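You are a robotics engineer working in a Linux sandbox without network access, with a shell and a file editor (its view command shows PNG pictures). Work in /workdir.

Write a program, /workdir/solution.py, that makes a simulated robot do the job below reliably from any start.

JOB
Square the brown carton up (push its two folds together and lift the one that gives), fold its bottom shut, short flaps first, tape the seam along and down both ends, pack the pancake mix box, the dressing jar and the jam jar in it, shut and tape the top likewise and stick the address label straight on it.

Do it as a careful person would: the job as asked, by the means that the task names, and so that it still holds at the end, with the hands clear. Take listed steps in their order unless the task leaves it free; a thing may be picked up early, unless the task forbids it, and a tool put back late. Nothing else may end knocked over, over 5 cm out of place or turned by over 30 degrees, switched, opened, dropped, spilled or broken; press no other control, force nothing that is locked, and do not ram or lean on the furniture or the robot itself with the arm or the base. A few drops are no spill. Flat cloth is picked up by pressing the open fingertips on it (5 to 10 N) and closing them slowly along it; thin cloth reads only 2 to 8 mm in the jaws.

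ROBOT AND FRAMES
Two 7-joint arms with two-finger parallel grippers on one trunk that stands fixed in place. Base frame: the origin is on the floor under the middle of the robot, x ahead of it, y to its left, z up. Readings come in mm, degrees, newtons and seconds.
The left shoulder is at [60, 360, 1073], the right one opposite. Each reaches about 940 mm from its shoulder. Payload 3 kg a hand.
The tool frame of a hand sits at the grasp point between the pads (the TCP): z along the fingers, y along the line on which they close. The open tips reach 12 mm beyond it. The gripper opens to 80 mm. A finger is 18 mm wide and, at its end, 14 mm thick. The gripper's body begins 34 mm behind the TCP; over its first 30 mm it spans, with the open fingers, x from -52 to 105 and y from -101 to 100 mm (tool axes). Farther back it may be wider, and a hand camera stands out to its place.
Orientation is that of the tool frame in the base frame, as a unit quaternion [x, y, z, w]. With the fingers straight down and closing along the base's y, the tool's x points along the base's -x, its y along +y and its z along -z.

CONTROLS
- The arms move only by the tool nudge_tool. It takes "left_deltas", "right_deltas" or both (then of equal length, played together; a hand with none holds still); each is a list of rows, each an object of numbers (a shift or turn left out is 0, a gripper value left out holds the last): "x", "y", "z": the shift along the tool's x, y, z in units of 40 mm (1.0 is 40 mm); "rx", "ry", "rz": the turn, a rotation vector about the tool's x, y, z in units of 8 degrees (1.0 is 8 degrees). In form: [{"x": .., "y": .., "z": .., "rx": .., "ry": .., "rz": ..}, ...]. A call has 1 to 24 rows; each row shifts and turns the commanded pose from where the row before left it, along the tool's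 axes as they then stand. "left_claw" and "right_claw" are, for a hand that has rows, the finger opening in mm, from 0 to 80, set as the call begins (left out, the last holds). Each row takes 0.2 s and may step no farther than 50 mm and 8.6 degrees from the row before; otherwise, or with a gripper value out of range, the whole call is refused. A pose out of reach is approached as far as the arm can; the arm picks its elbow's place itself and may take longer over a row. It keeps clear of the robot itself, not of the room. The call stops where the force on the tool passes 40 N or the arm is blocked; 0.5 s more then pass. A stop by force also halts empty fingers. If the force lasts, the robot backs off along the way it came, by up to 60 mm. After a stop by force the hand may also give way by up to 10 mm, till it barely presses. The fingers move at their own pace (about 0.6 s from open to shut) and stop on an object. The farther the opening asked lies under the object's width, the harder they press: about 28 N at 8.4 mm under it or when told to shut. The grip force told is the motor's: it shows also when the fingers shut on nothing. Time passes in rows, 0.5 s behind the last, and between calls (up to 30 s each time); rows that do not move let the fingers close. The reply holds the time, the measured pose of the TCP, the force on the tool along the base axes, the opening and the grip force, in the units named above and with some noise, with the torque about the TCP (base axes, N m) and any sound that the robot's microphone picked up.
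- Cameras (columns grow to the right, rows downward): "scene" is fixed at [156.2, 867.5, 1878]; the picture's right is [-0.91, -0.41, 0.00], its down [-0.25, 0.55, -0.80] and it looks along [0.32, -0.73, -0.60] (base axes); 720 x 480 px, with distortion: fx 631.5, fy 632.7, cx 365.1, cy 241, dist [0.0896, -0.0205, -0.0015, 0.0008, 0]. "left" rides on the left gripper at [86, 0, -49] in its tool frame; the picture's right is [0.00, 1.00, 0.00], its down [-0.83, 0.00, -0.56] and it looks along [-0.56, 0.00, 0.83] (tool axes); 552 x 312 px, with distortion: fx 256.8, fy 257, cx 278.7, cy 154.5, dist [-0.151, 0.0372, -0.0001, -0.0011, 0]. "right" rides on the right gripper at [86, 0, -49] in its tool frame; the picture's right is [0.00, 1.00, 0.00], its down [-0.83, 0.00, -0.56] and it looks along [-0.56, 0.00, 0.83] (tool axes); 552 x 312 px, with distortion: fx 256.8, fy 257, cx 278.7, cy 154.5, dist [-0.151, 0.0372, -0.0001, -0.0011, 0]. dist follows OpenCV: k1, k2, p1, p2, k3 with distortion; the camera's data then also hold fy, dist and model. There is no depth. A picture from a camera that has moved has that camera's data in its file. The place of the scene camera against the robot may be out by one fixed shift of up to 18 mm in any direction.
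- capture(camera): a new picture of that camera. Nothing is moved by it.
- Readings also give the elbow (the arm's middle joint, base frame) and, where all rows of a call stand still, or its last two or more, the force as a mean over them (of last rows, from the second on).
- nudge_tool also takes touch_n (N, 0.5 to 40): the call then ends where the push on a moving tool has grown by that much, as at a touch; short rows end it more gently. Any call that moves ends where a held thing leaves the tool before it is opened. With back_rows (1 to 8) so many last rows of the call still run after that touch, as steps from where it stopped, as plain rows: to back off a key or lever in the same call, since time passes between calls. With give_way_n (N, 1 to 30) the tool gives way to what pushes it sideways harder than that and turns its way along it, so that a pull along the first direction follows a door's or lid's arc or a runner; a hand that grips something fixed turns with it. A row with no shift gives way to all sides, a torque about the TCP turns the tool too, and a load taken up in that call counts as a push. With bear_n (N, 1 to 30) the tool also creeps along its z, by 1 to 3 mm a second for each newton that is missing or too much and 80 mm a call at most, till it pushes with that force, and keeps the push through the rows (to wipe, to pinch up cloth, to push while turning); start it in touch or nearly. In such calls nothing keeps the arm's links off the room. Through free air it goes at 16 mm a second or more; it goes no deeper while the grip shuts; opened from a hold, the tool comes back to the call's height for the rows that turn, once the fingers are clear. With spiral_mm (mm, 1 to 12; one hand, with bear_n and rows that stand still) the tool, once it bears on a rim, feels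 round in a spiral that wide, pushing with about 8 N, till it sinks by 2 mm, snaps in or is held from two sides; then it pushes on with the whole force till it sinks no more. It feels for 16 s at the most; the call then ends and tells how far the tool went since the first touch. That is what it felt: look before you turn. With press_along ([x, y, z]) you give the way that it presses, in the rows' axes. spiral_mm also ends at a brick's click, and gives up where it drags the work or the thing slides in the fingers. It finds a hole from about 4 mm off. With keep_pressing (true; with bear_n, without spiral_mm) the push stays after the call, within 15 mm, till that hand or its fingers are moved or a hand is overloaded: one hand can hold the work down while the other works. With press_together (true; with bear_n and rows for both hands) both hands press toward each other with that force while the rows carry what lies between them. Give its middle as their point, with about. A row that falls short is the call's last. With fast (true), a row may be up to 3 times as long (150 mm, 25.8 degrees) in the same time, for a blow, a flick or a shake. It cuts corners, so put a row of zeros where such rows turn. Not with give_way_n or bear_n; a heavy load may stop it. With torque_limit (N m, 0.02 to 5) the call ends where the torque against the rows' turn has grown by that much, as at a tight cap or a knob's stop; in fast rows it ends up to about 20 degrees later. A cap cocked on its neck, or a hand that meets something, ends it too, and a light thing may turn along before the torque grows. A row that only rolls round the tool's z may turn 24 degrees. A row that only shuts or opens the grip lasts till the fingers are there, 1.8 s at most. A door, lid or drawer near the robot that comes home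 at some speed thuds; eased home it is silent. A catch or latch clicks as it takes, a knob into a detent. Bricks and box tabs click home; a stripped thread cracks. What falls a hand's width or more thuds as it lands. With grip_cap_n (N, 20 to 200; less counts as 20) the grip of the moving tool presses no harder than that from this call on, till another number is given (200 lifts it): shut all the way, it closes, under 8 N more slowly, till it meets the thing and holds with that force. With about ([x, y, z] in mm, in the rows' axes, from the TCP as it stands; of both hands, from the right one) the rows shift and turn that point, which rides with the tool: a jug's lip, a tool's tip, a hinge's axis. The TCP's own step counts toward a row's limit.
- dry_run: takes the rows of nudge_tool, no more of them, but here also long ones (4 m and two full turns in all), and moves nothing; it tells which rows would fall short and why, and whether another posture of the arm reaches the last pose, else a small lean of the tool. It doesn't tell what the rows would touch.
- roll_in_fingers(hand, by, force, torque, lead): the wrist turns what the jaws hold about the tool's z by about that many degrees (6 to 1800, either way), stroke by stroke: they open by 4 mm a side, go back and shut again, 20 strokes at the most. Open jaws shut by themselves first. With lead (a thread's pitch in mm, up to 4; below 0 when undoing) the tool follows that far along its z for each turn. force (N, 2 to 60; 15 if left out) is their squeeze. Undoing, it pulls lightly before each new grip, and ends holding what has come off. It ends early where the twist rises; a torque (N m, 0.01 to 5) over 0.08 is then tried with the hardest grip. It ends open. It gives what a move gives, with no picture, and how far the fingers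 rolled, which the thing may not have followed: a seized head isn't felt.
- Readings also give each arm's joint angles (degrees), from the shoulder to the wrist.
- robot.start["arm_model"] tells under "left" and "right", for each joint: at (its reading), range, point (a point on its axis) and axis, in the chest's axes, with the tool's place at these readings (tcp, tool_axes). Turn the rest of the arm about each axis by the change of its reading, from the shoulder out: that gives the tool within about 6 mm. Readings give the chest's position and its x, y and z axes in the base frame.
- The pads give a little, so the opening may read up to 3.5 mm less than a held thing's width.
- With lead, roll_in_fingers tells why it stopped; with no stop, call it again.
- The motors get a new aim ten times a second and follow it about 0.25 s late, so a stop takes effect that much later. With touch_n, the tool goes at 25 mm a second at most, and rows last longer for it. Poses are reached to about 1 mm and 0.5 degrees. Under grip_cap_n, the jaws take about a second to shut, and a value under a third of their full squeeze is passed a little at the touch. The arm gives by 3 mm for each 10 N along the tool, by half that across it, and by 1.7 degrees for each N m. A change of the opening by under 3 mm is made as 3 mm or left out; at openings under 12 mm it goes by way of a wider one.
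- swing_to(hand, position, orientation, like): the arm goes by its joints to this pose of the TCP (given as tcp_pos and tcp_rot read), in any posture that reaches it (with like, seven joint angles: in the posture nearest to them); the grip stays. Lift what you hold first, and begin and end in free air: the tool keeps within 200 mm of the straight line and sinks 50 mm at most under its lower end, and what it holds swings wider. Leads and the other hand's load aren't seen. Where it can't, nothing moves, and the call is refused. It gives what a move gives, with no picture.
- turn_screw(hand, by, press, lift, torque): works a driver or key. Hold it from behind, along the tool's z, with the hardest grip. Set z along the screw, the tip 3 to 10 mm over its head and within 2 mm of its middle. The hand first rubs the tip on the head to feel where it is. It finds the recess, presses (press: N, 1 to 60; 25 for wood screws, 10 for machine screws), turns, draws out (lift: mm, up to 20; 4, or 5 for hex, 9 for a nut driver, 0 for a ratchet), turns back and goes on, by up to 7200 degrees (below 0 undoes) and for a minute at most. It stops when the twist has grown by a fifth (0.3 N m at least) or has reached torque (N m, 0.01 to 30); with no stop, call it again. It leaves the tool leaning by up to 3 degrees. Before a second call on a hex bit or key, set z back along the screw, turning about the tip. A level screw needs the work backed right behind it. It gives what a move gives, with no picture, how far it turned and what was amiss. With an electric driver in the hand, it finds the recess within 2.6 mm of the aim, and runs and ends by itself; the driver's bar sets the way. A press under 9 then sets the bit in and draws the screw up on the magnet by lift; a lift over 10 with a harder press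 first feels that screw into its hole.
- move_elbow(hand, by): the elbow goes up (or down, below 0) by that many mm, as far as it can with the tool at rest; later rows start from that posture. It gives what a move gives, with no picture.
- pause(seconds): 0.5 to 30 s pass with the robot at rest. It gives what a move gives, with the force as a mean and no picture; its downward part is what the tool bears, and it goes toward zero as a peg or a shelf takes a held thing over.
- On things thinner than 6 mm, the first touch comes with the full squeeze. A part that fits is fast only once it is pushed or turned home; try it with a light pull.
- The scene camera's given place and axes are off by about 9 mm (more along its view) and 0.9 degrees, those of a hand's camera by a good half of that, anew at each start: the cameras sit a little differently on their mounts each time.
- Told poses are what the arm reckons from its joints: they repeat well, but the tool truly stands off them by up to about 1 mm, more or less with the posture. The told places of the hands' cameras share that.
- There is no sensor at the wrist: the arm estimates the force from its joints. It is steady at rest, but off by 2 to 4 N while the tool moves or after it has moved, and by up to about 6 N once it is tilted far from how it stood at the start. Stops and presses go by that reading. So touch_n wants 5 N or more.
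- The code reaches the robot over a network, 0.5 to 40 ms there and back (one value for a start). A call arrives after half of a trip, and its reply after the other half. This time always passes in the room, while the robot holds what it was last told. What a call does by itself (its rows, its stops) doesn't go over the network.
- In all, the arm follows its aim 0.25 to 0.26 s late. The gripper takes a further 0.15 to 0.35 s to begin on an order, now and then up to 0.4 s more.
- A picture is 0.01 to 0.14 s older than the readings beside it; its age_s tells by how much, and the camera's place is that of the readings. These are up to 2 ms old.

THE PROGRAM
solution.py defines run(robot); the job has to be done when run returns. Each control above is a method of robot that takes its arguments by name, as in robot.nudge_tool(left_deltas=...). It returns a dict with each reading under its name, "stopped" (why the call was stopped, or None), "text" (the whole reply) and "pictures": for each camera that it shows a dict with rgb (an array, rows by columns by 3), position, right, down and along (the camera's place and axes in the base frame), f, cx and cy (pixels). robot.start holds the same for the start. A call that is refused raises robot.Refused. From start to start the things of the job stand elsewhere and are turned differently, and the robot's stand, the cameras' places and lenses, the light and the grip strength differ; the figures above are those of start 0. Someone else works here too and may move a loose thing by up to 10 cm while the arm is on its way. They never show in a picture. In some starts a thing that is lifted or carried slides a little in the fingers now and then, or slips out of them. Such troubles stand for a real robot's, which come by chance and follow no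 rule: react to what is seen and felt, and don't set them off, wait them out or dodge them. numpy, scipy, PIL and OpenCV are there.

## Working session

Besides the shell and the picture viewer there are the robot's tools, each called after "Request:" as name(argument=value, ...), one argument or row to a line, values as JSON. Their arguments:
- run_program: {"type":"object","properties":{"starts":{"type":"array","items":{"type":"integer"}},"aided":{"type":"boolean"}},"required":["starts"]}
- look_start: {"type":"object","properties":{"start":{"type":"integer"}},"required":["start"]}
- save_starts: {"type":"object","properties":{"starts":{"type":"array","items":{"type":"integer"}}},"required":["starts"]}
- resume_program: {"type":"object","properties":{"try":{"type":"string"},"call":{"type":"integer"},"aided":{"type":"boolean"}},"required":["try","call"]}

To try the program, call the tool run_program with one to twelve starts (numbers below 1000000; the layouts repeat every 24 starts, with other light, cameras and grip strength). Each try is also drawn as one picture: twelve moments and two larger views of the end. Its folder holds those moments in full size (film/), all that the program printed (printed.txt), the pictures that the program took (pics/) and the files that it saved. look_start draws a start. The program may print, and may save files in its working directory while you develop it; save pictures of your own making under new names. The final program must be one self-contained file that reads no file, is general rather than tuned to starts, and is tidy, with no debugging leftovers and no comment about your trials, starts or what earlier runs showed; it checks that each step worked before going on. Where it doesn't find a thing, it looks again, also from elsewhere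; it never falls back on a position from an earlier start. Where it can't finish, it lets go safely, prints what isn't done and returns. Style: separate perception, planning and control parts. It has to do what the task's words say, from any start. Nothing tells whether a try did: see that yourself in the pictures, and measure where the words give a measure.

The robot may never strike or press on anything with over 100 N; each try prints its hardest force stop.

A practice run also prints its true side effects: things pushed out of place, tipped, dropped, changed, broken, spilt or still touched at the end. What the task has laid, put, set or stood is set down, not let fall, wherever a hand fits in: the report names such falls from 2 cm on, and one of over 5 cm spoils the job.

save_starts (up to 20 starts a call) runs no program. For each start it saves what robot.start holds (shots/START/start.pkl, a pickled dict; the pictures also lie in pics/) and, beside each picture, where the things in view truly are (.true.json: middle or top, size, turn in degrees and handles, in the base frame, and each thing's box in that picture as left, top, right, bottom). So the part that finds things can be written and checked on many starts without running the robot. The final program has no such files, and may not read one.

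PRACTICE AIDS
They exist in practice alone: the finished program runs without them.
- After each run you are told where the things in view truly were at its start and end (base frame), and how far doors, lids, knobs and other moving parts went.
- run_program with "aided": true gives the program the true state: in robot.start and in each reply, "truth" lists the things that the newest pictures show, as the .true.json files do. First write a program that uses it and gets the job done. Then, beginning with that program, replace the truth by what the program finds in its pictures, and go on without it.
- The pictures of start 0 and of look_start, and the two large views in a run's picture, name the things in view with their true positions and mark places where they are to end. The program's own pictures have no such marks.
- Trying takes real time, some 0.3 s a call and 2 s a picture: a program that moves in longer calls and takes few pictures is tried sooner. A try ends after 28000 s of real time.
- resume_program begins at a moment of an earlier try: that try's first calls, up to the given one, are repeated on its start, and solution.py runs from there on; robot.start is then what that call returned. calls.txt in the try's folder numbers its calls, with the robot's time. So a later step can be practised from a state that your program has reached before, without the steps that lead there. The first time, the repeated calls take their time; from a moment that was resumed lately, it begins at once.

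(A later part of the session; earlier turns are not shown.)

```bash
cd /workdir && cat src/40_plans.py
```

```text
# =============================================================================================
# Planning: the paths of the steps
# =============================================================================================

SIDES = {'left': 1, 'right': -1}
LONG_WALLS = {'left': LEFT, 'right': RIGHT}


def by_hand(pairs):
    return {hand: [pair[hand] for pair in pairs] for hand in pairs[0]}


# ---- squaring the carton up

def fold_grip(floor, skew, left_push, right_push):
    """Fingertips in the notches of both folds.  The left hand leans out as the wall rises toward its camera."""
    lean = ramp(skew, (15, 30, 45, 60, 70, 90), (10, 12, 25, 38, 45, 63))
    left_height = max(CARD, 1.5 + 18 * sin(lean), 2 + 61 * sin(lean) - 56 * cos(lean))
    crease = floor.at(0, -LENGTH / 2, CARD)
    left = crease + floor.y * math.sqrt(LENGTH ** 2 - (left_height - CARD) ** 2) + Z * (left_height - CARD)
    right = crease + (Z * sin(skew) - floor.y * cos(skew)) * (WIDTH - right_push)
    return {'left': Pose.touching(left + unit(right - left) * left_push, leaning(-floor.y, lean), TIP_CAMERA_SIDE),
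            'right': Pose.touching(right, leaning(floor.y, 10), TIP_CAMERA_SIDE)}


def fold_approach(floor, skew=2):
    apart = fold_grip(floor, skew, -7, -7)
    return {hand: [pose.raised(110), pose.raised(12), pose] for hand, pose in apart.items()}


def fold_lift(start, goal, first=2):
    """The folds are pushed together and the right one is lifted, while the carton is slid to its goal."""
    pairs = []
    for skew in span(first, 90, 4):
        push = ramp(skew, (6, 15, 30, 45, 70, 78), (8, 6, 4, 3, 3, 1))
        pairs.append(fold_grip(start.toward(goal, ramp(skew, (max(20, first), 86), (0, 1))), skew, push, push))
    return by_hand(pairs + [fold_grip(goal, 90, 1, 4)])


def fold_release(floor):
    pose = fold_grip(floor, 90, 1, 4)['left']
    return [pose.moved(floor.y * 8 - Z * 3), pose.moved(floor.y * 22 - Z * 2), pose.moved(floor.y * 45 + Z * 60),
            pose.moved(floor.y * 60 + Z * 200)]


def fold_arc(floor, first, last):
    """The right fingertips alone carry their fold on, bearing on it so that the carton stays put."""
    return [fold_grip(floor, skew, 0, ramp(skew, (90, 115, 133), (4, 2.5, 1.5)) if last > first else -1)['right']
            for skew in span(first, last, 4)]


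# ---- standing it up

def flap_pinch(carton, aside, camera):
    """A level hand on the edge of the uppermost flap of the lying tube."""
    flap = carton.flap(LEFT)
    pointing = turn(Z, -20) @ -flap.z
    return Pose(flap.at(0, 0, FLAP - 11) + carton.floor().y * aside, axes(pointing, camera * np.cross(Z, pointing)))


def standing_up(carton, place):
    """The carton's poses from lying to standing on its flaps at a place."""
    floor, poses = carton.floor(), []
    swivel = wrap(place.yaw - floor.yaw + 90, 180)
    swivel += 180 if swivel < 0 else 0
    for share in np.linspace(0, 1, 13):
        tip = 90 * ramp(share, (0, 0.7), (0, 1))
        under = (WIDTH / 2 + CARD) * cos(tip) + ON_FLAPS * sin(tip)
        middle = floor.p + (place.p - floor.p) * share + Z * (under + 25)
        poses.append(Pose(middle, turn(Z, swivel * ramp(share, (0.1, 1), (0, 1))) @ turn(floor.y, tip) @ carton.pose.R))
    return poses + [poses[-1].raised(-19), poses[-1].raised(-26.5)]


def flap_slide(carton, goal, camera):
    """A hand comes down on the edge of the right flap of the standing carton, and slides the carton by it."""
    flap = carton.flap(RIGHT)
    pinch = Pose(flap.at(0, 0, FLAP - 10), axes(-flap.z, camera * flap.x))
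    return [pinch.backed(50)] + riding(pinch, [carton.pose, carton.pose.raised(1), goal.raised(1)])


# ---- folding the flaps

def short_fold(carton, wall, angle, press):
    """The shut right fingertips ride on the free edge of a short flap."""
    inward = -carton.wall(wall).y
    edge = carton.flap(wall, min(angle, 90)).at(0, CARD / 2, FLAP) + carton.pose.y * 15 - inward * 2
    sunk = press + 59 * math.tan(math.radians(max(0, angle - 90)))
    return Pose.touching(edge - Z * sunk, leaning(carton.pose.y, 28), TIP_FAR_SIDE)


def short_folding(carton, wall):
    first = carton.upper[wall]
    touch = short_fold(carton, wall, first, 0)
    fold = [short_fold(carton, wall, angle, ramp(angle, (0, 20, 45, 90), (6, 4.5, 2, 0.5)))
            for angle in span(first, 110, 5)]
    back = [short_fold(carton, wall, angle, -2) for angle in span(100, 40, 10)]
    return [touch.raised(35), touch.raised(4)], fold, back + [back[-1].raised(40)]


def short_hold(carton, angle):
    """The right fingertips on the free edges of both short flaps, and the opening with which they keep to the edges."""
    height = SHORT_HINGE + FLAP * cos(angle) + CARD / 2 * sin(angle) - 0.5
    return (Pose.touching(carton.pose.at(0, 15, height), leaning(carton.pose.y, 28), TIP_FAR_SIDE),
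            ramp(angle, (55, 65, 75, 90), (80, 68, 60, 56)))


def long_fold(carton, hand, angle, press):
    """Shut fingertips ride on the free edge of a long flap; the left ones keep clear of the holding hand."""
    along, out, back, twist = (-85, 35, 35, 18) if hand == 'left' else (36, 30, 5, 0)
    box, wall = carton.pose, LONG_WALLS[hand]
    pointing = -Z - carton.wall(wall).y * math.tan(math.radians(out)) + box.x * math.tan(math.radians(back))
    edge = carton.flap(wall, angle).at(0, CARD / 2, FLAP) + box.x * along
    return Pose.touching(edge - Z * press, axes(pointing, -box.x) @ turn(Z, twist), TIP_CAMERA_SIDE)


def long_folding(carton, hand, first, last):
    return [long_fold(carton, hand, angle, ramp(angle, (-30, 0, 20, 45, 90), (3, 4.5, 5.5, 2.5, 0)))
            for angle in span(first, last, 5)]


def seam_press(carton, depth=11):
    """The left fingertips astride the seam, at its near end."""
    lid = carton.lid()
    return Pose.touching(lid.at(-82, 0, -depth), leaning(-lid.x, -35), TIP_CAMERA_SIDE)


def side_press(carton, depth=13):
    """The left fingertips on the left flap, beside the gun's track."""
    lid = carton.lid()
    return Pose.touching(lid.at(20, 52, -depth), leaning(lid.y, -45), TIP_CAMERA_SIDE)


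# ---- turning it over

SQUEEZE = 9              # mm by which each hand is sent into its wall


def tipped(carton, site):
    """The carton after a quarter turn: from bottom up on to its far end, and from there upright."""
    if carton.stands():
        return carton.changed(pose=site @ Pose((15, 0, LENGTH / 2 + CARD), turn(Y, 90) @ turn(Z, 90 - carton.skew)))
    return Carton(site.raised(ON_BOTTOM), lower=SHUT, skew=180 - carton.skew)


def pivot(carton, aside):
    """An upright frame between the long walls, aside from their middle along the tube."""
    return Pose(carton.pose.at(0, 0, aside), axes(carton.pose.y, np.cross(carton.pose.y, Z)) @ turn(X, 90))


def wall_press(middle, side, angle, cone, press):
    """Fingertips on a long wall; the wrist points toward the robot at angle 0 and straight up at 90."""
    outward = side * middle.y
    wrist = outward * sin(cone) + (middle.z * sin(angle) - middle.x * cos(angle)) * cos(cone)
    return Pose.touching(middle.p + outward * (WIDTH / 2 + CARD - press), axes(-wrist, outward), TIP_FAR_SIDE)


def squeeze(middle, turned, press):
    """The left fingertips are a pivot; the open right ones turn the carton about it."""
    return {'left': wall_press(middle, 1, 75, 50, press), 'right': wall_press(middle, -1, 35 + turned, 45, press)}


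def quarter_turn(carton, site):
    """Both hands' paths: down beside the carton, on to its walls, round with it, off the walls, and up."""
    aside = 0 if carton.stands() else 10
    start, goal = pivot(carton, -aside), pivot(tipped(carton, site), aside)
    below, beside = start.p[2] - site.p[2], goal.p[2] - site.p[2]
    turning = [squeeze(start.raised(12), 0, SQUEEZE)]
    for turned in span(0, 90, 7.5):
        height = site.p[2] + below * cos(turned) + beside * sin(turned) + 14
        turning.append(squeeze(start.toward(goal, turned / 90).at_height(height), turned, SQUEEZE))
    return [by_hand(pairs) for pairs in (
        [squeeze(start.raised(130), 0, -25), squeeze(start, 0, -25), squeeze(start, 0, -6)],
        [squeeze(start, 0, SQUEEZE)],
        turning + [squeeze(goal.raised(5), 90, SQUEEZE), squeeze(goal.raised(-0.5), 90, SQUEEZE)],
        [squeeze(goal, 90, -15)],
        [squeeze(goal.raised(25), 90, -25), squeeze(goal.raised(190), 90, -60)])]


# ---- opening the top out for packing

def flap_push(flap, R, reach, face):
    """The fingertips' nearest edge on a flap's inner (-1) or outer (+1) face."""
    tip = min((TIP_CAMERA_SIDE, TIP_FAR_SIDE), key=lambda tip: face * (R @ tip) @ flap.y)
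    return Pose.touching(flap.at(0, face * CARD / 2, reach), R, tip)


def long_spread(carton, angle):
    lean = ramp(-angle, (0, 40, 90), (22, 20, 8))
    return {hand: flap_push(carton.flap(wall, angle), leaning(carton.wall(wall).y, -lean), 63, -1)
            for hand, wall in LONG_WALLS.items()}


def long_gather(carton, angle, lean=35):
    """The fingers lift the spread long flaps by their edges, then push on their outer faces."""
    poses = {}
    for hand, wall in LONG_WALLS.items():
        flap, R = carton.flap(wall, angle), leaning(carton.wall(wall).y, -lean)
        poses[hand] = (Pose.touching(flap.at(0, CARD / 2, FLAP), R, TIP_FAR_SIDE - 14 * Z) if angle < -lean
                       else Pose.touching(flap.at(0, CARD / 2, FLAP - 14), R, TIP_FAR_SIDE))
    return poses


# ---- taping

GUN_HOLD = Pose(GUN_GRIP, axes(-Z, -X))


def gun_pose(lid, along, height, pitch):
    """The gun with its roller's middle at this place over the seam, its handle raised by pitch."""
    forward, up = lid.x * cos(pitch) - Z * sin(pitch), lid.x * sin(pitch) + Z * cos(pitch)
    return Pose.touching(lid.at(along, 0, height), np.column_stack([forward, up, np.cross(forward, up)]), GUN_ROLLER)


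def tape_track(extra=0, down=58):
    """Stretches of (along, height, pitch) of the roller: up the far end, along the seam, down the near end.

    The roller is sent into the card, and farthest at the far end, where the gun yields most in the fingers."""
    end, (far_gap, top_gap, near_gap) = LENGTH / 2 + CARD, ROLLER_RADIUS - vec(8.5, 3.5, 4.5) - extra
    far = [(end + far_gap, height, 95) for height in span(-down, 0, 10)]
    far += [(end + ramp(a, (0, 90), (far_gap, top_gap)) * cos(a), top_gap * sin(a), 95 - a * 20 / 90) for a in span(15, 90, 15)]
    top = [(along, top_gap, ramp(along, (-end, end), (35, 75))) for along in span(end, -end, 12)]
    near = [(-end - near_gap * sin(a), top_gap * cos(a), 35 - a * 50 / 90) for a in span(10, 90, 10)]
    near += [(-end - near_gap, height, -15) for height in span(-8, -down, 10)]
    return far, top, near


def taping(lid, sunk=0, extra=0):
    """The hand's paths along the three stretches and for the cut, with a gun that has sunk so far out of the fingers.

    For the cut the roller backs off the near end and the handle rises, till the blade faces the wall."""
    tracks = *tape_track(extra), [(-135, -56, pitch) for pitch in span(-15, 55, 7)]
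    return [[gun_pose(lid, *stop) @ GUN_HOLD.raised(sunk) for stop in track] for track in tracks]


# ---- labelling

LABEL_ASIDE = -36        # from the seam
LABEL_BALLS = np.array([(x, 0, z, radius) for x in (-20, 20) for z, radius in ((50, 22), (85, 36))], float)


def label_hold(frame, point, pitch, camera):
    """A hand that points along the frame's x and down by pitch, closing in the upright plane."""
    return Pose(point, axes(frame.x * cos(pitch) - Z * sin(pitch), camera * frame.y))


def label_peeling(feeder, camera):
    pinch = label_hold(feeder, feeder.outer(LABEL_END + (6, 0, 13)), 37, camera)
    lifts = ((0, 10), (8, 30), (25, 60), (45, 90), (50, 130))
    return [pinch.backed(45), pinch] + [pinch.moved(feeder.x * ahead + Z * up) for ahead, up in lifts]


def label_laying(lid, camera):
    """The hanging label's far end is set on a long flap, and the hand comes down in an arc round it."""
    end = lid.at(LABEL_LENGTH / 2, LABEL_ASIDE, 0)
    arc = [label_hold(lid, end + 106 * (Z * sin(angle) - lid.x * cos(angle)), 45, camera) for angle in span(55, 12.5, 5)]
    return [arc[0].raised(50)] + arc


def label_dab(lid, along, depth):
    return Pose.touching(lid.at(along, LABEL_ASIDE, -depth), leaning(-lid.x, 0), 12 * Z)


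# ---- taking things

def good_grasp(name, place, camera_side, lean):
    """The fingertips near the top of a good, which leaves the hand high above it."""
    height, aside = (PANCAKE_SIZE[2] - (5 if lean else 0), 0) if name == PANCAKE else (JAR_HEIGHT - 1, -lean / 5)
    return Pose(place.at(0, 0, height) + camera_side * aside, leaning(camera_side, lean))


def knob_pinch(gun, azimuth, lean, camera):
    """The fingertips on the gun's hub, on both sides of its low knob; the fingers point along azimuth, leaning so far."""
    outward = heading(azimuth)
    return Pose.touching(gun.outer(GUN_HUB) - outward * ramp(lean, (10, 45), (5, 0)) - Z, leaning(outward * camera, camera * lean),
                         TIP_FAR_SIDE if camera > 0 else TIP_CAMERA_SIDE)


def flat_press(floor, depth):
    """The open fingertips on the middle of the flat carton."""
    return Pose.touching(floor.at(0, -WIDTH / 2, 12 - depth), leaning(-floor.x, 0), 12 * Z)


def riding(pose, places):
    """The poses of a hand that goes with a thing through these places; it has this pose at the first."""
    hold = places[0].inverse() @ pose
    return [place @ hold for place in places]


def load_balls(name, hold):
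    """Small balls all over a thing that is held; hold is the tool's pose in the thing's frame."""
    points = hold.inner(np.vstack([solid.surface(55) for solid in SHAPES[name]]))
    return np.column_stack([points, np.full(len(points), 4.0)])


# ---- looking

CAMERA_PLACE, CAMERA_SLANT = vec(86, 0, -49), 34
SURVEY_VIEWS = ((-60, -280, -25), (-20, -20, 5), (-80, 240, 40),              # the target on the table, and the azimuth
                (60, -330, 0), (60, 330, 55), (-120, 0, 25), (0, -200, 30), (0, 200, 15))
CALIBRATING_VIEWS = ((170, 8, 340), (85, 24, 400), (0, 0, 280), (-80, 24, 340))              # azimuth, slant, distance
OTHER_VIEWS = ((0, 0, 0), (45, 10, 0), (-45, 10, 0), (-20, 5, 30), (20, 5, 0), (0, 15, 130), (-20, 25, 60), (-80, 0, 0), (80, 0, 0))


def viewpoint(target, azimuth, slant, distance):
    """The hand's pose whose camera looks at a target along azimuth, slanting so far from straight down."""
    sight = heading(azimuth) * sin(slant) - Z * cos(slant)
    return Pose.touching(target - sight * distance, leaning(-heading(azimuth), CAMERA_SLANT - slant), CAMERA_PLACE)
```

```bash
cd /workdir && cat src/45_choices.py
```

```text
# =============================================================================================
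# Planning: where to work and how to take things
# =============================================================================================

BEST_SITE = vec(648, -215, 0)          # where both hands reach all of the carton best
FOLD_OFFSET = (-20, -110, 0)           # where the carton is squared up, from there
PARKS = {'left': Pose((400, 230, 1100), DOWN), 'right': Pose((430, -520, 1100), DOWN)}
UPRIGHT_REACH = 790                    # from the shoulder, with the fingers straight down
OUTLINES = {name: np.vstack([solid.surface(30) for solid in SHAPES[name]]) for name in (*GOODS, GUN)}
PACKING_LEANS = {PANCAKE: 15, DRESSING: -14, JAM: -14}
SHIFTING_LEANS = (0, -14, 14, -28, 28)
CARRYING_HEIGHTS = (16, JAR_HEIGHT + 14, 2 * ON_BOTTOM + FLAP + 14)
SLOTS = {PANCAKE: 0, DRESSING: 60, JAM: -60}      # along the carton


def hand_balls(poses, opening=0):
    balls = np.vstack([HAND_BALLS, finger_balls(opening)])
    return np.vstack([np.column_stack([pose.outer(balls[:, :3]), balls[:, 3]]) for pose in poses])


def ball_room(balls, solids):
    return float(clearance(balls[:, :3], solids, balls[:, 3]))


def hand_room(poses, solids, opening=0):
    return ball_room(hand_balls(poses, opening), solids)


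def gap(name, place, solids):
    return float(clearance(place.outer(OUTLINES[name]), solids))


class Planner:
    """Chooses places and grasps that suit the room and the arms."""

    def __init__(self, arms, room):
        self.arms, self.room = arms, room

    def on_table(self, points):
        """How far inside the table's edges the outermost of these points is."""
        inside = vec(TABLE_DEPTH, TABLE_WIDTH) / 2 - np.abs(self.room.places[TABLE].inner(points)[..., :2])
        return float(inside.min())

    def out_from(self, hand, point):
        return level(point - self.arms[hand].shoulder)

    def best(self, paths, *handled, hand='right', opening=0):
        """The path that the arm can follow best."""
        solids, best = self.room.solids(*handled), (0, None)
        for path in paths:
            rating = self.arms[hand].best_rating(path, solids, finger_balls(opening))
            if rating > best[0]:
                best = rating, path
            if rating >= Routes.GOOD + 4:
                break
        if best[1] is None:
            raise Trouble('the %s hand cannot reach there' % hand)
        return best[1]

    @staticmethod
    def slide(name, start, goal, solids):
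        """The places through which a thing slides to a goal without meeting these solids, or None."""
        least = min(10, *(gap(name, place, solids) - 2 for place in (start, goal)))
        middle, across = start.toward(goal, 0.5), np.cross(Z, unit(goal.p - start.p + 1e-6 * X))
        for bend in (0, -20, 20, -40, 40, -70, 70):
            way = between(start, middle.moved(across * bend), 4)[:-1] + between(middle.moved(across * bend), goal, 4)
            if clearance(np.vstack([place.outer(OUTLINES[name]) for place in way]), solids) >= least:
                return way
        return None

    # ---- the places of the carton

    def site(self):
        """Where the carton is to stand: as near the best place as the table allows."""
        table = self.room.places[TABLE]
        corners = block((-LENGTH / 2, LENGTH / 2), (-WIDTH / 2, WIDTH / 2), (0, 0)).corners()
        site = Pose(BEST_SITE).at_height(table.p[2])
        return site.moved(table.x * max(0, -TABLE_DEPTH / 2 - table.inner(site.outer(corners))[:, 0].min()))

    def fold_goal(self):
        site = self.site()
        goal = site @ Pose(FOLD_OFFSET)
        return goal.moved(self.room.places[TABLE].x * max(0, 10 - self.on_table(goal.outer([(-40, -105, 0), (-40, 105, 0)]))))

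    def fold_room(self, floor):
        """How much room the hands have at the folds of the flat carton; below 0 it cannot be squared there."""
        poses = fold_grip(floor, 2, -7, -7)
        fixed = self.obstacles(CARTON, *GOODS)
        return min(hand_room(poses.values(), fixed, 30) - 5,
                   830 - np.linalg.norm(self.out_from('left', poses['left'].p)),
                   self.on_table(floor.outer([(0, -LENGTH / 2, 0), (0, LENGTH / 2, 0)])) - 25,
                   25 - abs(floor.yaw))

    def fold_start(self):
        """Where to slide the flat carton so that both hands get at its folds."""
        now, goal = self.room.carton.floor(), self.fold_goal()
        fixed = self.room.solids(CARTON, TABLE, *GOODS)
        outline = now.inner(np.vstack([solid.surface(60) for solid in self.room.carton.solids()]))
        places = [Pose.upright(goal.at(ahead, aside, 0), yaw) for ahead in range(-30, 91, 15) for aside in range(50, 231, 15)
                  for yaw in np.clip(now.yaw + vec(0, -10, 10, -20), -15, 15)]
        places.sort(key=lambda place: 2 * (place.p - goal.p) @ goal.y + place.distance_to(now) + 3 * place.angle_to(now))
        least = min(5, clearance(now.outer(outline), fixed) - 1)
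        for place in places:
            if self.fold_room(place) >= 12 and all(clearance(pose.outer(outline), fixed) >= least for pose in between(now, place)):
                return place
        raise Trouble('there is no room to square the carton up')

    def working_space(self, flat=None):
        """Balls that fill what the carton and the hands sweep low over the table; flat is where the flat carton is slid."""
        site, now = self.site(), self.room.carton
        standing, upright = Carton(site.raised(ON_FLAPS)), Carton(site.raised(ON_BOTTOM))
        cartons, poses = [now] + [upright.changed(upper=(angle, 0, angle, 0)) for angle in (-100, -135)], []
        if flat is not None:
            goal = self.fold_goal()
            cartons += [Carton.lying(pose, 2) for pose in between(now.floor(), flat, 4)]
            cartons += [Carton.lying(pose, skew) for pose, skew in zip(between(flat, goal, 3), (20, 40, 65, 90))]
            cartons += [Carton(pose) for pose in standing_up(cartons[-1], site)[::2]]
            poses += fold_approach(flat)['left'] + fold_lift(flat, goal)['left'][::2] + fold_release(goal)
        if flat is not None or now.pose.p[2] > upright.pose.p[2] + 20:
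            cartons += [Carton(site.moved(site.x * ahead).raised(ON_BOTTOM), lower=SHUT) for ahead in (-30, 30)]
            for stage in (standing if flat is not None else now, tipped(standing, site)):
                poses += [pose for paths in quarter_turn(stage, site) for pose in paths['left']]
        poses += [long_spread(upright, angle)['left'] for angle in (-100, -135)]
        poses += taping(standing.lid())[0][:2]
        points = np.vstack([solid.surface(40) for carton in cartons for solid in carton.solids()])
        balls = np.vstack([hand_balls(poses, 30), np.column_stack([points, np.full(len(points), 6.0)])])
        return balls[balls[:, 2] - balls[:, 3] < site.p[2] + JAR_HEIGHT + 25]

    # ---- the goods

    def reaches(self, hand, pose, spare=0):
        """Whether a grasp is within the arm's reach, which grows as the hand leans toward its shoulder."""
        outward = self.out_from(hand, pose.p)
        return np.linalg.norm(outward) + spare < UPRIGHT_REACH + 165 * (pose.z @ unit(outward))

    def grasps(self, hand, name, place, leans, solids, spare=0):
        """The grasps of a good at a place that are within reach and clear of these solids, with so much to spare."""
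        inward = bearing(-self.out_from(hand, place.p))
        sides = [place.yaw, place.yaw + 180] if name == PANCAKE else [inward + by for by in range(-180, 180, 30)]
        sides.sort(key=lambda side: abs(wrap(side - inward)))
        for lean, side in itertools.product(leans, sides):
            grasp = good_grasp(name, place, heading(side), lean)
            if self.reaches(hand, grasp, spare) and hand_room([grasp, grasp.raised(40), grasp.raised(90)], solids, 76) > 2 + spare / 2:
                yield grasp

    def obstacles(self, *but):
        return [solid for solid in self.room.solids(*but) if not solid.support]

    def in_way(self, name, place, space, margin=6):
        return ball_room(space, [solid.placed(place) for solid in SHAPES[name]]) < margin

    def at_its_turn(self, name):
        """What will stand round a good when it is to be packed."""
        carton = self.room.carton if self.room.carton.lower == SHUT else Carton(self.site().raised(ON_BOTTOM), lower=SHUT)
        if carton.upper[LEFT] > -30:
            carton = carton.changed(upper=(-68, 0, -68, 0))
        return self.obstacles(CARTON, *GOODS[:GOODS.index(name) + 1]) + carton.solids()

    def packable(self, name, place, spare=0):
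        """Whether the right hand will be able to take a good at this place as it has to for packing."""
        return any(self.grasps('right', name, place, [PACKING_LEANS[name]], self.at_its_turn(name), spare))

    def takeable(self, name, place, spare=0):
        """Whether a hand will be able to take a good at this place in some way."""
        solids = self.at_its_turn(name)
        return any(any(self.grasps(hand, name, place, SHIFTING_LEANS, solids, spare)) for hand in HANDS)

    def spare_places(self, name):
        """Free places on the table for a good, the nearest first.  The right side is needed till the carton is upright."""
        table, now = self.room.places[TABLE], self.room.places[name]
        others = self.obstacles(name)
        spots = np.array([table.at(x, y, 0) for x in np.arange(-TABLE_DEPTH / 2, TABLE_DEPTH / 2, 15)
                          for y in np.arange(-TABLE_WIDTH / 4, TABLE_WIDTH / 2, 15)])
        spots = spots[(clearance(spots[:, None] + 8 * Z, others) > 45) & ((spots[:, 1] > BEST_SITE[1]) | (self.room.carton.lower == SHUT))]
        places = [Pose.upright(spot, now.yaw + by) for spot in spots for by in ((0, -30, 30, -60, 60, 90) if name == PANCAKE else (0,))]
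        places.sort(key=lambda place: place.distance_to(now) + abs(wrap(place.yaw - now.yaw)))
        return (place for place in places if self.on_table(place.outer(OUTLINES[name])) > 10 and gap(name, place, others) > 24)

    def shifting(self, name, *wishes):
        """The hand and path that take a good to the nearest place that meets the first wish that can be met.

        The path begins above the good, goes down to it and ends with the good set down."""
        now, solids = self.room.places[name], self.obstacles(name)
        grasps = [(hand, grasp) for lean in SHIFTING_LEANS for hand in ('right', 'left')
                  for grasp in self.grasps(hand, name, now, [lean], solids)]
        for wish in wishes if grasps else ():
            tried = []
            for place in self.spare_places(name):
                if len(tried) > 30 or any(place.distance_to(old) + place.angle_to(old) < 25 for old in tried) or not wish(place):
                    continue
                tried.append(place)
                ways = (self.slide(name, now.raised(height), place.raised(height), solids) for height in CARRYING_HEIGHTS)
                way = next(filter(None, ways), None)
                for hand, grasp in grasps if way else ():
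                    path = [grasp.raised(90)] + riding(grasp, [now] + way + [place])
                    if (self.reaches(hand, path[-1]) and hand_room(path[1:] + [path[-1].raised(45)], solids, 66) > 2
                            and self.arms[hand].best_rating(path, self.room.solids(name), finger_balls(70)) > 4):
                        return hand, path
        raise Trouble('the %s cannot be set aside' % name)

    def clearing(self, name, space):
        """The shift that takes a good out of the working space, if possible to where it can be packed from."""
        def aside(place):
            return not self.in_way(name, place, space, 16)

        return self.shifting(name, lambda place: aside(place) and self.packable(name, place, 8),
                             lambda place: aside(place) and self.takeable(name, place, 8), aside)

    def fetching(self, name, space):
        """The shift that takes a good to where it can be packed from."""
        now = self.room.places[name]
        return self.shifting(name, lambda place: place.distance_to(now) > 20 and not self.in_way(name, place, space)
                             and self.packable(name, place, 14))

    def freeing(self, name, blocked, space):
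        """The shift that takes a good away from another one, which the hands do not get at."""
        near = [solid.placed(self.room.places[blocked]) for solid in SHAPES[blocked]]
        least = gap(name, self.room.places[name], near) + 45
        return self.shifting(name, lambda place: gap(name, place, near) > least and not self.in_way(name, place, space))

    def packing(self, name):
        """The path that puts a good in the open carton.

        The pancake box goes in the middle, where the hand's body just fits lengthwise; it passes the flaps askew."""
        box = self.room.carton.pose
        slot = box @ Pose((SLOTS[name], 0, 2 * CARD - ON_BOTTOM))
        sides = [box.y, -box.y] if name == PANCAKE else [-box.x * np.sign(SLOTS[name])]
        rim = box.at(0, 0, LONG_HINGE)[2]
        clear = rim + FLAP + 12 + (PANCAKE_SIZE[2] if name == PANCAKE else JAR_HEIGHT)

        def paths():
            lean, others = PACKING_LEANS[name], self.obstacles(name)
            for grasp in self.grasps('right', name, self.room.places[name], [lean], others):
                for side, askew in itertools.product(sides, (35, -35) if name == PANCAKE else (0,)):
                    put, entry = (good_grasp(name, slot, turn(Z, by) @ side, lean) for by in (0, askew))
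                    lowering = [entry.at_height(rim + 25), put.at_height(rim + 5), put]
                    for crossing in crossings(grasp.at_height(clear), entry.at_height(clear)):
                        yield [grasp.raised(90), grasp] + crossing + lowering
        return 'right', self.best(paths(), name, CARTON, opening=70)

    # ---- the tape gun

    def grip_room(self, gun):
        """How much room the hand has at the gun's handle; below 0 it cannot take the gun there."""
        grip = gun @ GUN_HOLD
        fixed = self.obstacles(GUN)
        return min(hand_room([grip, grip.raised(60)], fixed, 50) - 2, UPRIGHT_REACH + 15 - np.linalg.norm(self.out_from('right', grip.p)))

    def gun_slide(self, goal):
        return self.slide(GUN, self.room.places[GUN], goal, self.room.solids(GUN, TABLE))

    def gun_fetching(self):
        """The gun's slide to the nearest place where its handle can be taken."""
        now, others = self.room.places[GUN], self.room.solids(GUN, TABLE)
        hub = Pose(GUN_HUB * (1, 1, 0))
        places = [(now @ hub).moved(vec(ahead, aside, 0)) @ Pose.upright((0, 0, 0), yaw) @ hub.inverse()
                  for ahead in range(-220, 1, 12) for aside in range(-36, 220, 12) for yaw in (0, -10, 10, -20, 20, 30)]
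        places.sort(key=lambda place: place.distance_to(now) + 3 * place.angle_to(now))
        for room in (14, 8, 3):
            for place in places:
                if (np.linalg.norm(self.out_from('right', place.outer(GUN_GRIP))) < UPRIGHT_REACH + 15 - room
                        and self.grip_room(place) >= room and gap(GUN, place, others) >= room):
                    way = self.gun_slide(place)
                    if way and any(self.gun_presses(way)):
                        return way
        raise Trouble('there is no room to take the tape gun')

    def gun_presses(self, way):
        """The hand's paths for a slide of the gun that leave it room: above it, touching it, then pressed on it all the way."""
        far = max((way[0], way[-1]), key=lambda place: np.linalg.norm(self.out_from('right', place.outer(GUN_HUB))))
        fixed = self.obstacles(GUN)
        for aside, camera in itertools.product((0, -20, 20, -40, 40), (-1, 1)):
            path = riding(hub_press(far, self.arms['right'].shoulder, camera, aside, 7), [far] + way)[1:]
            if hand_room(path, fixed, 44) > 2:
                yield [path[0].raised(70), path[0].raised(11)] + path + [path[-1].raised(50)]

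    def gun_dragging(self, way):
        return 'right', self.best(self.gun_presses(way), GUN, opening=44)
```

```bash
cd /workdir && sed -n 1,330p src/60_job.py
```

```text
# =============================================================================================
# Control: the job
# =============================================================================================

TRIES = 3


def expect(condition, complaint):
    if not condition:
        raise Trouble(complaint)


def possible(action):
    try:
        action()
    except Trouble:
        return False
    return True


class Job:
    """The steps of the job.  Each looks first, does what is left to do, and checks what came of it."""

    def __init__(self, robot):
        self.body = Body(robot)
        self.room = Room()
        self.mover = Mover(self.body, self.room)
        self.planner = Planner(self.mover.arms, self.room)
        self.eyes = Eyes(self.room)
        self.taken = {}                 # for a hand: what it holds, and where that was taken from with which grasp
        self.holding = False            # whether the left hand holds the flaps shut
        self.gun_home = None
        self.poor_strips = 0            # strips of tape on the seam at hand that have not stuck everywhere
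        self.labelled = False

    def steps(self):
        return [('find the things', self.survey), ('square the carton up', self.square_up), ('stand it on its top', self.stand_up),
                ('shut and tape its bottom', self.close), ('put the tape gun aside', self.return_gun), ('turn the carton over', self.turn_over),
                ('open its top out', self.open_out), ('pack the goods', self.pack), ('raise the top flaps', self.gather),
                ('shut and tape its top', self.close), ('put the tape gun back', self.return_gun), ('stick the label on', self.label)]

    def attempt(self, step):
        """Tries a step till it works.  Returns None, or what stood against it."""
        for _ in range(TRIES):
            try:
                return step()
            except Trouble as trouble:
                complaint = str(trouble)
                note('trouble', trouble)
                self.let_go()
                if self.taken:
                    break
        return complaint

    # ---- looking

    def picture(self, hand='right'):
        """A picture, with the balls of the robot that may hide things in it."""
        picture, (middles, radii) = self.body.picture(hand), self.mover.other_arm(hand)
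        fingers = finger_balls(self.body.opening(hand))
        fingers[:, :3] = self.body.pose(hand).outer(fingers[:, :3])
        return dict(picture, hand=hand, hiding=np.vstack([np.column_stack([middles[0], radii]), fingers]))

    def views(self, target, distance, slant, azimuth=None):
        """Pictures of a target from one place after another."""
        self.park('left')
        azimuth = bearing(self.planner.out_from('right', target)) if azimuth is None else azimuth
        for aside, slanting, farther in OTHER_VIEWS:
            pose = viewpoint(target, azimuth + aside, slant + slanting, distance + farther)
            if possible(lambda: self.mover.reach('right', [pose], claw=80)):
                yield self.picture()

    def find(self, name):
        for picture in self.views(self.room.places[name].p + 50 * Z, 290, 28):
            if self.eyes.locate(name, picture):
                return self.room.places[name]
        raise Trouble('the %s is not to be seen' % name)

    def inspect(self, expected=None, *others):
        """Looks at the carton, which should be as expected, or else like one of the others.  A lying tube is looked into."""
        carton = self.room.carton = expected or self.room.carton
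        top = max(solid.corners()[:, 2].max() for solid in carton.solids())
        pictures = []
        for picture in (self.views(carton.pose.at(0, 0, 70), 350, 48, carton.floor().yaw) if carton.lies() and carton.skew > 10
                        else self.views(carton.pose.at_height(top - 30).p, 330, 20)):
            pictures = pictures[-1:] + [picture]
            if self.eyes.inspect(pictures, others):
                return self.room.carton
        raise Trouble('the carton is not to be seen')

    def approach(self, name, plan, claw):
        """Takes a hand to the start of the path that plan makes for a thing, till the thing is seen to be still there.

        Returns the hand, its path, and how the thing lies off from where the path was made for."""
        places = self.room.places
        self.find(name)
        for _ in range(4):
            (hand, path), before = plan(), places[name]
            self.park(OTHER[hand])
            self.mover.reach(hand, path, (name, CARTON) if self.room.carton.holds(path[-1]) else (name,), claw)
            if self.eyes.locate(name, self.picture(hand)) and places[name].distance_to(before) < 16 and places[name].angle_to(before) < 10:
                places[name] = places[name] if hand == 'right' else before
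                return hand, path, places[name] @ before.inverse()
            self.find(name)
        raise Trouble('the %s does not stay where it was seen' % name)

    def survey(self):
        """Looks round till all things are found, then from all sides to learn how the camera sits."""
        pictures = []
        self.park('left')

        def look(*where):
            if possible(lambda: self.mover.reach('right', [viewpoint(*where)])):
                pictures.append(self.picture())
        for count, (ahead, aside, azimuth) in enumerate(SURVEY_VIEWS, 1):
            look((self.room.places.get(TABLE) or BEFORE_ROBOT).at(ahead, aside, 0), azimuth, 35, 480)
            if count >= 3 and self.eyes.survey(pictures):
                break
        else:
            raise Trouble('not all things are to be seen')
        for azimuth, slant, distance in CALIBRATING_VIEWS:
            look(self.room.carton.pose.p, azimuth, slant, distance)
        self.eyes.calibrate(pictures)

    # ---- getting clear

    def park(self, hand):
        if self.body.aim[hand].distance_to(PARKS[hand]) > 60 and not (hand == 'left' and self.holding):
            expect(self.mover.park(hand), 'the %s hand finds no way back' % hand)

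    def take(self, hand, name, grasp, width, claw):
        """Comes down on a thing, grips it and lifts it a little."""
        body = self.body
        body.go(hand, grasp.raised(35), step=20)
        expect(not body.go(hand, grasp, step=5, touch_n=10), 'the fingers met something beside the %s' % name)
        expect(abs(body.grip(hand, claw) - width) < 5, 'the %s is not in the fingers' % name)
        self.taken[hand] = name, self.room.places.pop(name), grasp, width
        self.mover.loads[hand] = load_balls(name, self.taken[hand][1].inverse() @ grasp)
        body.go(hand, grasp.raised(14), step=5)

    def release(self, hand, height):
        """Opens a hand; what it held is taken to be under it, at this height."""
        name, place, grasp, width = self.taken.pop(hand)
        place = self.body.pose(hand) @ grasp.inverse() @ place
        self.room.places[name] = Pose.upright(place.p, place.yaw).at_height(height)
        self.mover.loads[hand] = NO_LOAD
        self.body.grip(hand, max(width + 14, 50))

    def set_down(self, hand, pose):
        name, place, grasp, _ = self.taken[hand]
        self.body.go(hand, pose.at_height(min(self.body.aim[hand].p[2], pose.p[2] + 30)), step=20)
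        expect(self.body.go(hand, pose.raised(-9), step=2, touch_n=8), 'there is nothing under the %s' % name)
        self.release(hand, (pose @ grasp.inverse() @ place).p[2])

    def put_back(self, hand):
        _, place, grasp, width = self.taken[hand]
        if abs(self.body.opening(hand) - width) < 8:
            if self.body.aim[hand].distance_to(grasp) > 20:
                self.mover.reach(hand, [grasp.raised(100), grasp], (*self.room.places, CARTON), step=25)
            self.set_down(hand, grasp)
        else:
            self.release(hand, place.p[2])
        self.body.go(hand, self.body.aim[hand].raised(90), step=20)

    def let_go(self):
        """Puts back what the hands hold and takes them clear."""
        body = self.body
        self.holding = False
        body.rest()
        for hand in ('right', 'left'):
            pose = body.aim[hand]
            if hand not in self.taken and pose.p[2] < PARKS[hand].p[2] - 30:
                possible(lambda: body.go(hand, pose.backed(30).raised(15), pose.backed(30).raised(90), claw=max(30, body.opening(hand)), step=10))
            elif hand in self.taken and pose.distance_to(self.taken[hand][2]) > 20:
                possible(lambda: body.go(hand, pose.at_height(min(pose.p[2] + 130, max(pose.p[2], PARKS[hand].p[2]))), step=10))
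        for hand in sorted(HANDS, key=lambda hand: hand in self.taken):
            if hand not in self.taken or possible(lambda: self.put_back(hand)):
                possible(lambda: self.park(hand))

    # ---- the goods

    def loose_goods(self):
        return [name for name in GOODS if not self.room.carton.holds(self.room.places[name])]

    def carry(self, name, plan):
        """Takes a good and sets it down at the end of the path that plan makes.  If it slips, it is taken again."""
        body, width = self.body, PANCAKE_SIZE[1] if name == PANCAKE else 2 * JAR_RADIUS
        for _ in range(TRIES):
            hand, path, change = self.approach(name, plan, 76)
            try:
                self.take(hand, name, change @ path[1], width, width - 12)
                body.go(hand, *path[2:-1], step=25, swivel=6)
                expect(abs(body.opening(hand) - width) < 5, 'the %s has slipped out of the fingers' % name)
                self.set_down(hand, path[-1])
            except Trouble as trouble:
                note('trouble', trouble)
                self.let_go()
                if name in self.room.places and not self.room.carton.holds(self.find(name)):
                    continue
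                return
            body.go(hand, body.aim[hand].at_height(max(pose.p[2] for pose in path)), step=25)
            return
        raise Trouble('the %s cannot be carried' % name)

    def shift(self, wanted, plan, space):
        """Shifts one of the wanted goods as plan says, or else one that is in the hands' way."""
        planner, places = self.planner, self.room.places
        others = sorted(set(self.loose_goods()) - {wanted[0]}, key=lambda name: places[name].distance_to(places[wanted[0]]))
        choices = [(name, functools.partial(plan, name)) for name in wanted]
        choices += [(name, functools.partial(planner.freeing, name, wanted[0], space)) for name in others]
        for name, choice in choices:
            if possible(choice):
                return self.carry(name, choice)
        raise Trouble('the %s cannot be shifted' % wanted[0])

    def clear(self, space):
        """Sets aside the goods that stand in the working space."""
        planner, places = self.planner, self.room.places
        for _ in range(8):
            wanted = [name for name in self.loose_goods() if planner.in_way(name, places[name], space)]
            if not wanted:
                return
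            self.shift(sorted(wanted, key=lambda name: -places[name].p[1]), lambda name: planner.clearing(name, space), space)
        raise Trouble('the goods do not get out of the way')

    def pack(self):
        planner = self.planner
        for name in self.loose_goods():
            self.inspect()
            for _ in range(4):
                if not possible(lambda: planner.packing(name)):
                    self.shift([name], lambda name: planner.fetching(name, NO_LOAD), NO_LOAD)
            self.carry(name, lambda: planner.packing(name))
            expect(self.room.carton.holds(self.find(name)), 'the %s is not in the carton' % name)

    # ---- the carton

    def make_room(self):
        """Slides the flat carton to where both hands get at its folds, and clears the table round it."""
        body, planner = self.body, self.planner
        for _ in range(4):
            floor = self.room.carton.floor()
            goal = floor if planner.fold_room(floor) >= 4 else planner.fold_start()
            self.clear(planner.working_space(goal))
            if goal is not floor:
                path = riding(flat_press(floor, 3), [floor, floor.toward(goal, 1.05)])
                self.mover.reach('right', [path[0].raised(60)] + path, (CARTON,), 80)
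                body.go('right', path[0].raised(8), step=15)
                body.go('right', path[0], step=2)
                body.go('right', path[1], step=5, swivel=1)
                body.go('right', path[1].raised(60))
            if self.inspect(Carton.lying(goal, 2)).floor().distance_to(floor) < 5 and goal is floor:
                return
        raise Trouble('the flat carton does not slide')

    def lift_fold(self):
        """Both hands push the folds together and raise the right one, till the walls stand square."""
        body, carton, goal = self.body, self.room.carton, self.planner.fold_goal()
        approach, lift = fold_approach(carton.floor(), carton.skew), fold_lift(carton.floor(), goal, carton.skew)
        after = {'left': fold_release(goal), 'right': fold_arc(goal, 90, 133)}
        for hand in ('right', 'left'):
            self.mover.reach(hand, approach[hand] + lift[hand] + after[hand], (CARTON,), 30)
        self.room.carton = carton.sheared(45)
        body.move({hand: path[1:2] for hand, path in approach.items()}, step=20)
        body.move({hand: path[2:] for hand, path in approach.items()}, step=4)
        body.move({hand: path[:1] for hand, path in lift.items()}, step=2)
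        expect(carton.skew > 10 or all(body.force(hand) @ goal.y * SIDES[hand] > 5 for hand in HANDS), 'the fingers have missed the folds')
        body.move(lift, step=5, swivel=2)
        self.room.carton = Carton.lying(goal, 90)
        expect(body.force('right')[2] > 4, 'the fold has not come up')
        body.go('left', *after['left'][:2], step=3)
        body.go('left', *after['left'][2:])

    def square_up(self):
        """The creases are bent well past square, since they spring back."""
        body = self.body
        if self.room.carton.skew > 10:
            self.inspect()
        if self.room.carton.skew < 10:
            self.make_room()
        if self.room.carton.skew < 75:
            self.lift_fold()
        else:
            touch = fold_arc(self.room.carton.floor(), self.room.carton.skew, 133)
            self.mover.reach('right', [touch[0].raised(60)] + touch, (CARTON,), 30)
            body.go('right', touch[0].raised(10), step=10)
        floor = self.room.carton.floor()
        body.go('right', *fold_arc(floor, self.room.carton.skew, 133), step=4)
        body.rest(6)
        back = fold_arc(floor, 130, 92)
        body.go('right', *back, step=5)
        body.go('right', back[-1].moved(30 * Z - 8 * floor.y))
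        expect(abs(self.inspect(Carton.lying(floor, 90)).skew - 90) < 7, 'the carton is not square')

    def stand_up(self):
        body, carton = self.body, self.room.carton
        if carton.stands():
            self.inspect()
            return
        poses = standing_up(carton, self.planner.site())
        paths = ([pinch.moved(carton.pose.z * 45)] + riding(pinch, [carton.pose] + poses)
                 for pinch in (flap_pinch(carton, aside, camera) for aside in (20, 40, 60) for camera in (1, -1)))
        path = self.planner.best(paths, CARTON, hand='left')
        self.park('right')
        self.mover.reach('left', path, (CARTON,), 30)
        body.go('left', path[1], step=8)
        expect(1 < body.grip('left', 0) < 7, 'the flap is not in the fingers')
        body.go('left', *path[2:-1], step=15, swivel=4)
        body.go('left', path[-1], step=2)
        expect(body.opening('left') > 1, 'the carton has slipped out of the fingers')
        self.room.carton = carton.changed(pose=poses[-1].raised(1.5))
        body.grip('left', 30)
        body.go('left', path[-1].raised(60))
        self.inspect()

    def press_along(self, hand, above, path, step=5):
        """Comes down on the first pose of a path and follows it."""
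        self.body.go(hand, *above, step=10)
        self.body.go(hand, path[0], step=2)
        self.body.go(hand, *path[1:], step=step)

    def ride_flap(self, above, path):
        self.mover.reach('right', above + path, (CARTON,), 0)
        self.press_along('right', above, path)

    def centre(self):
        """Slides the standing carton to its site, if it has wandered off and has a flap up to take it by."""
        body = self.body
        for _ in range(3):
            carton = self.room.carton
```

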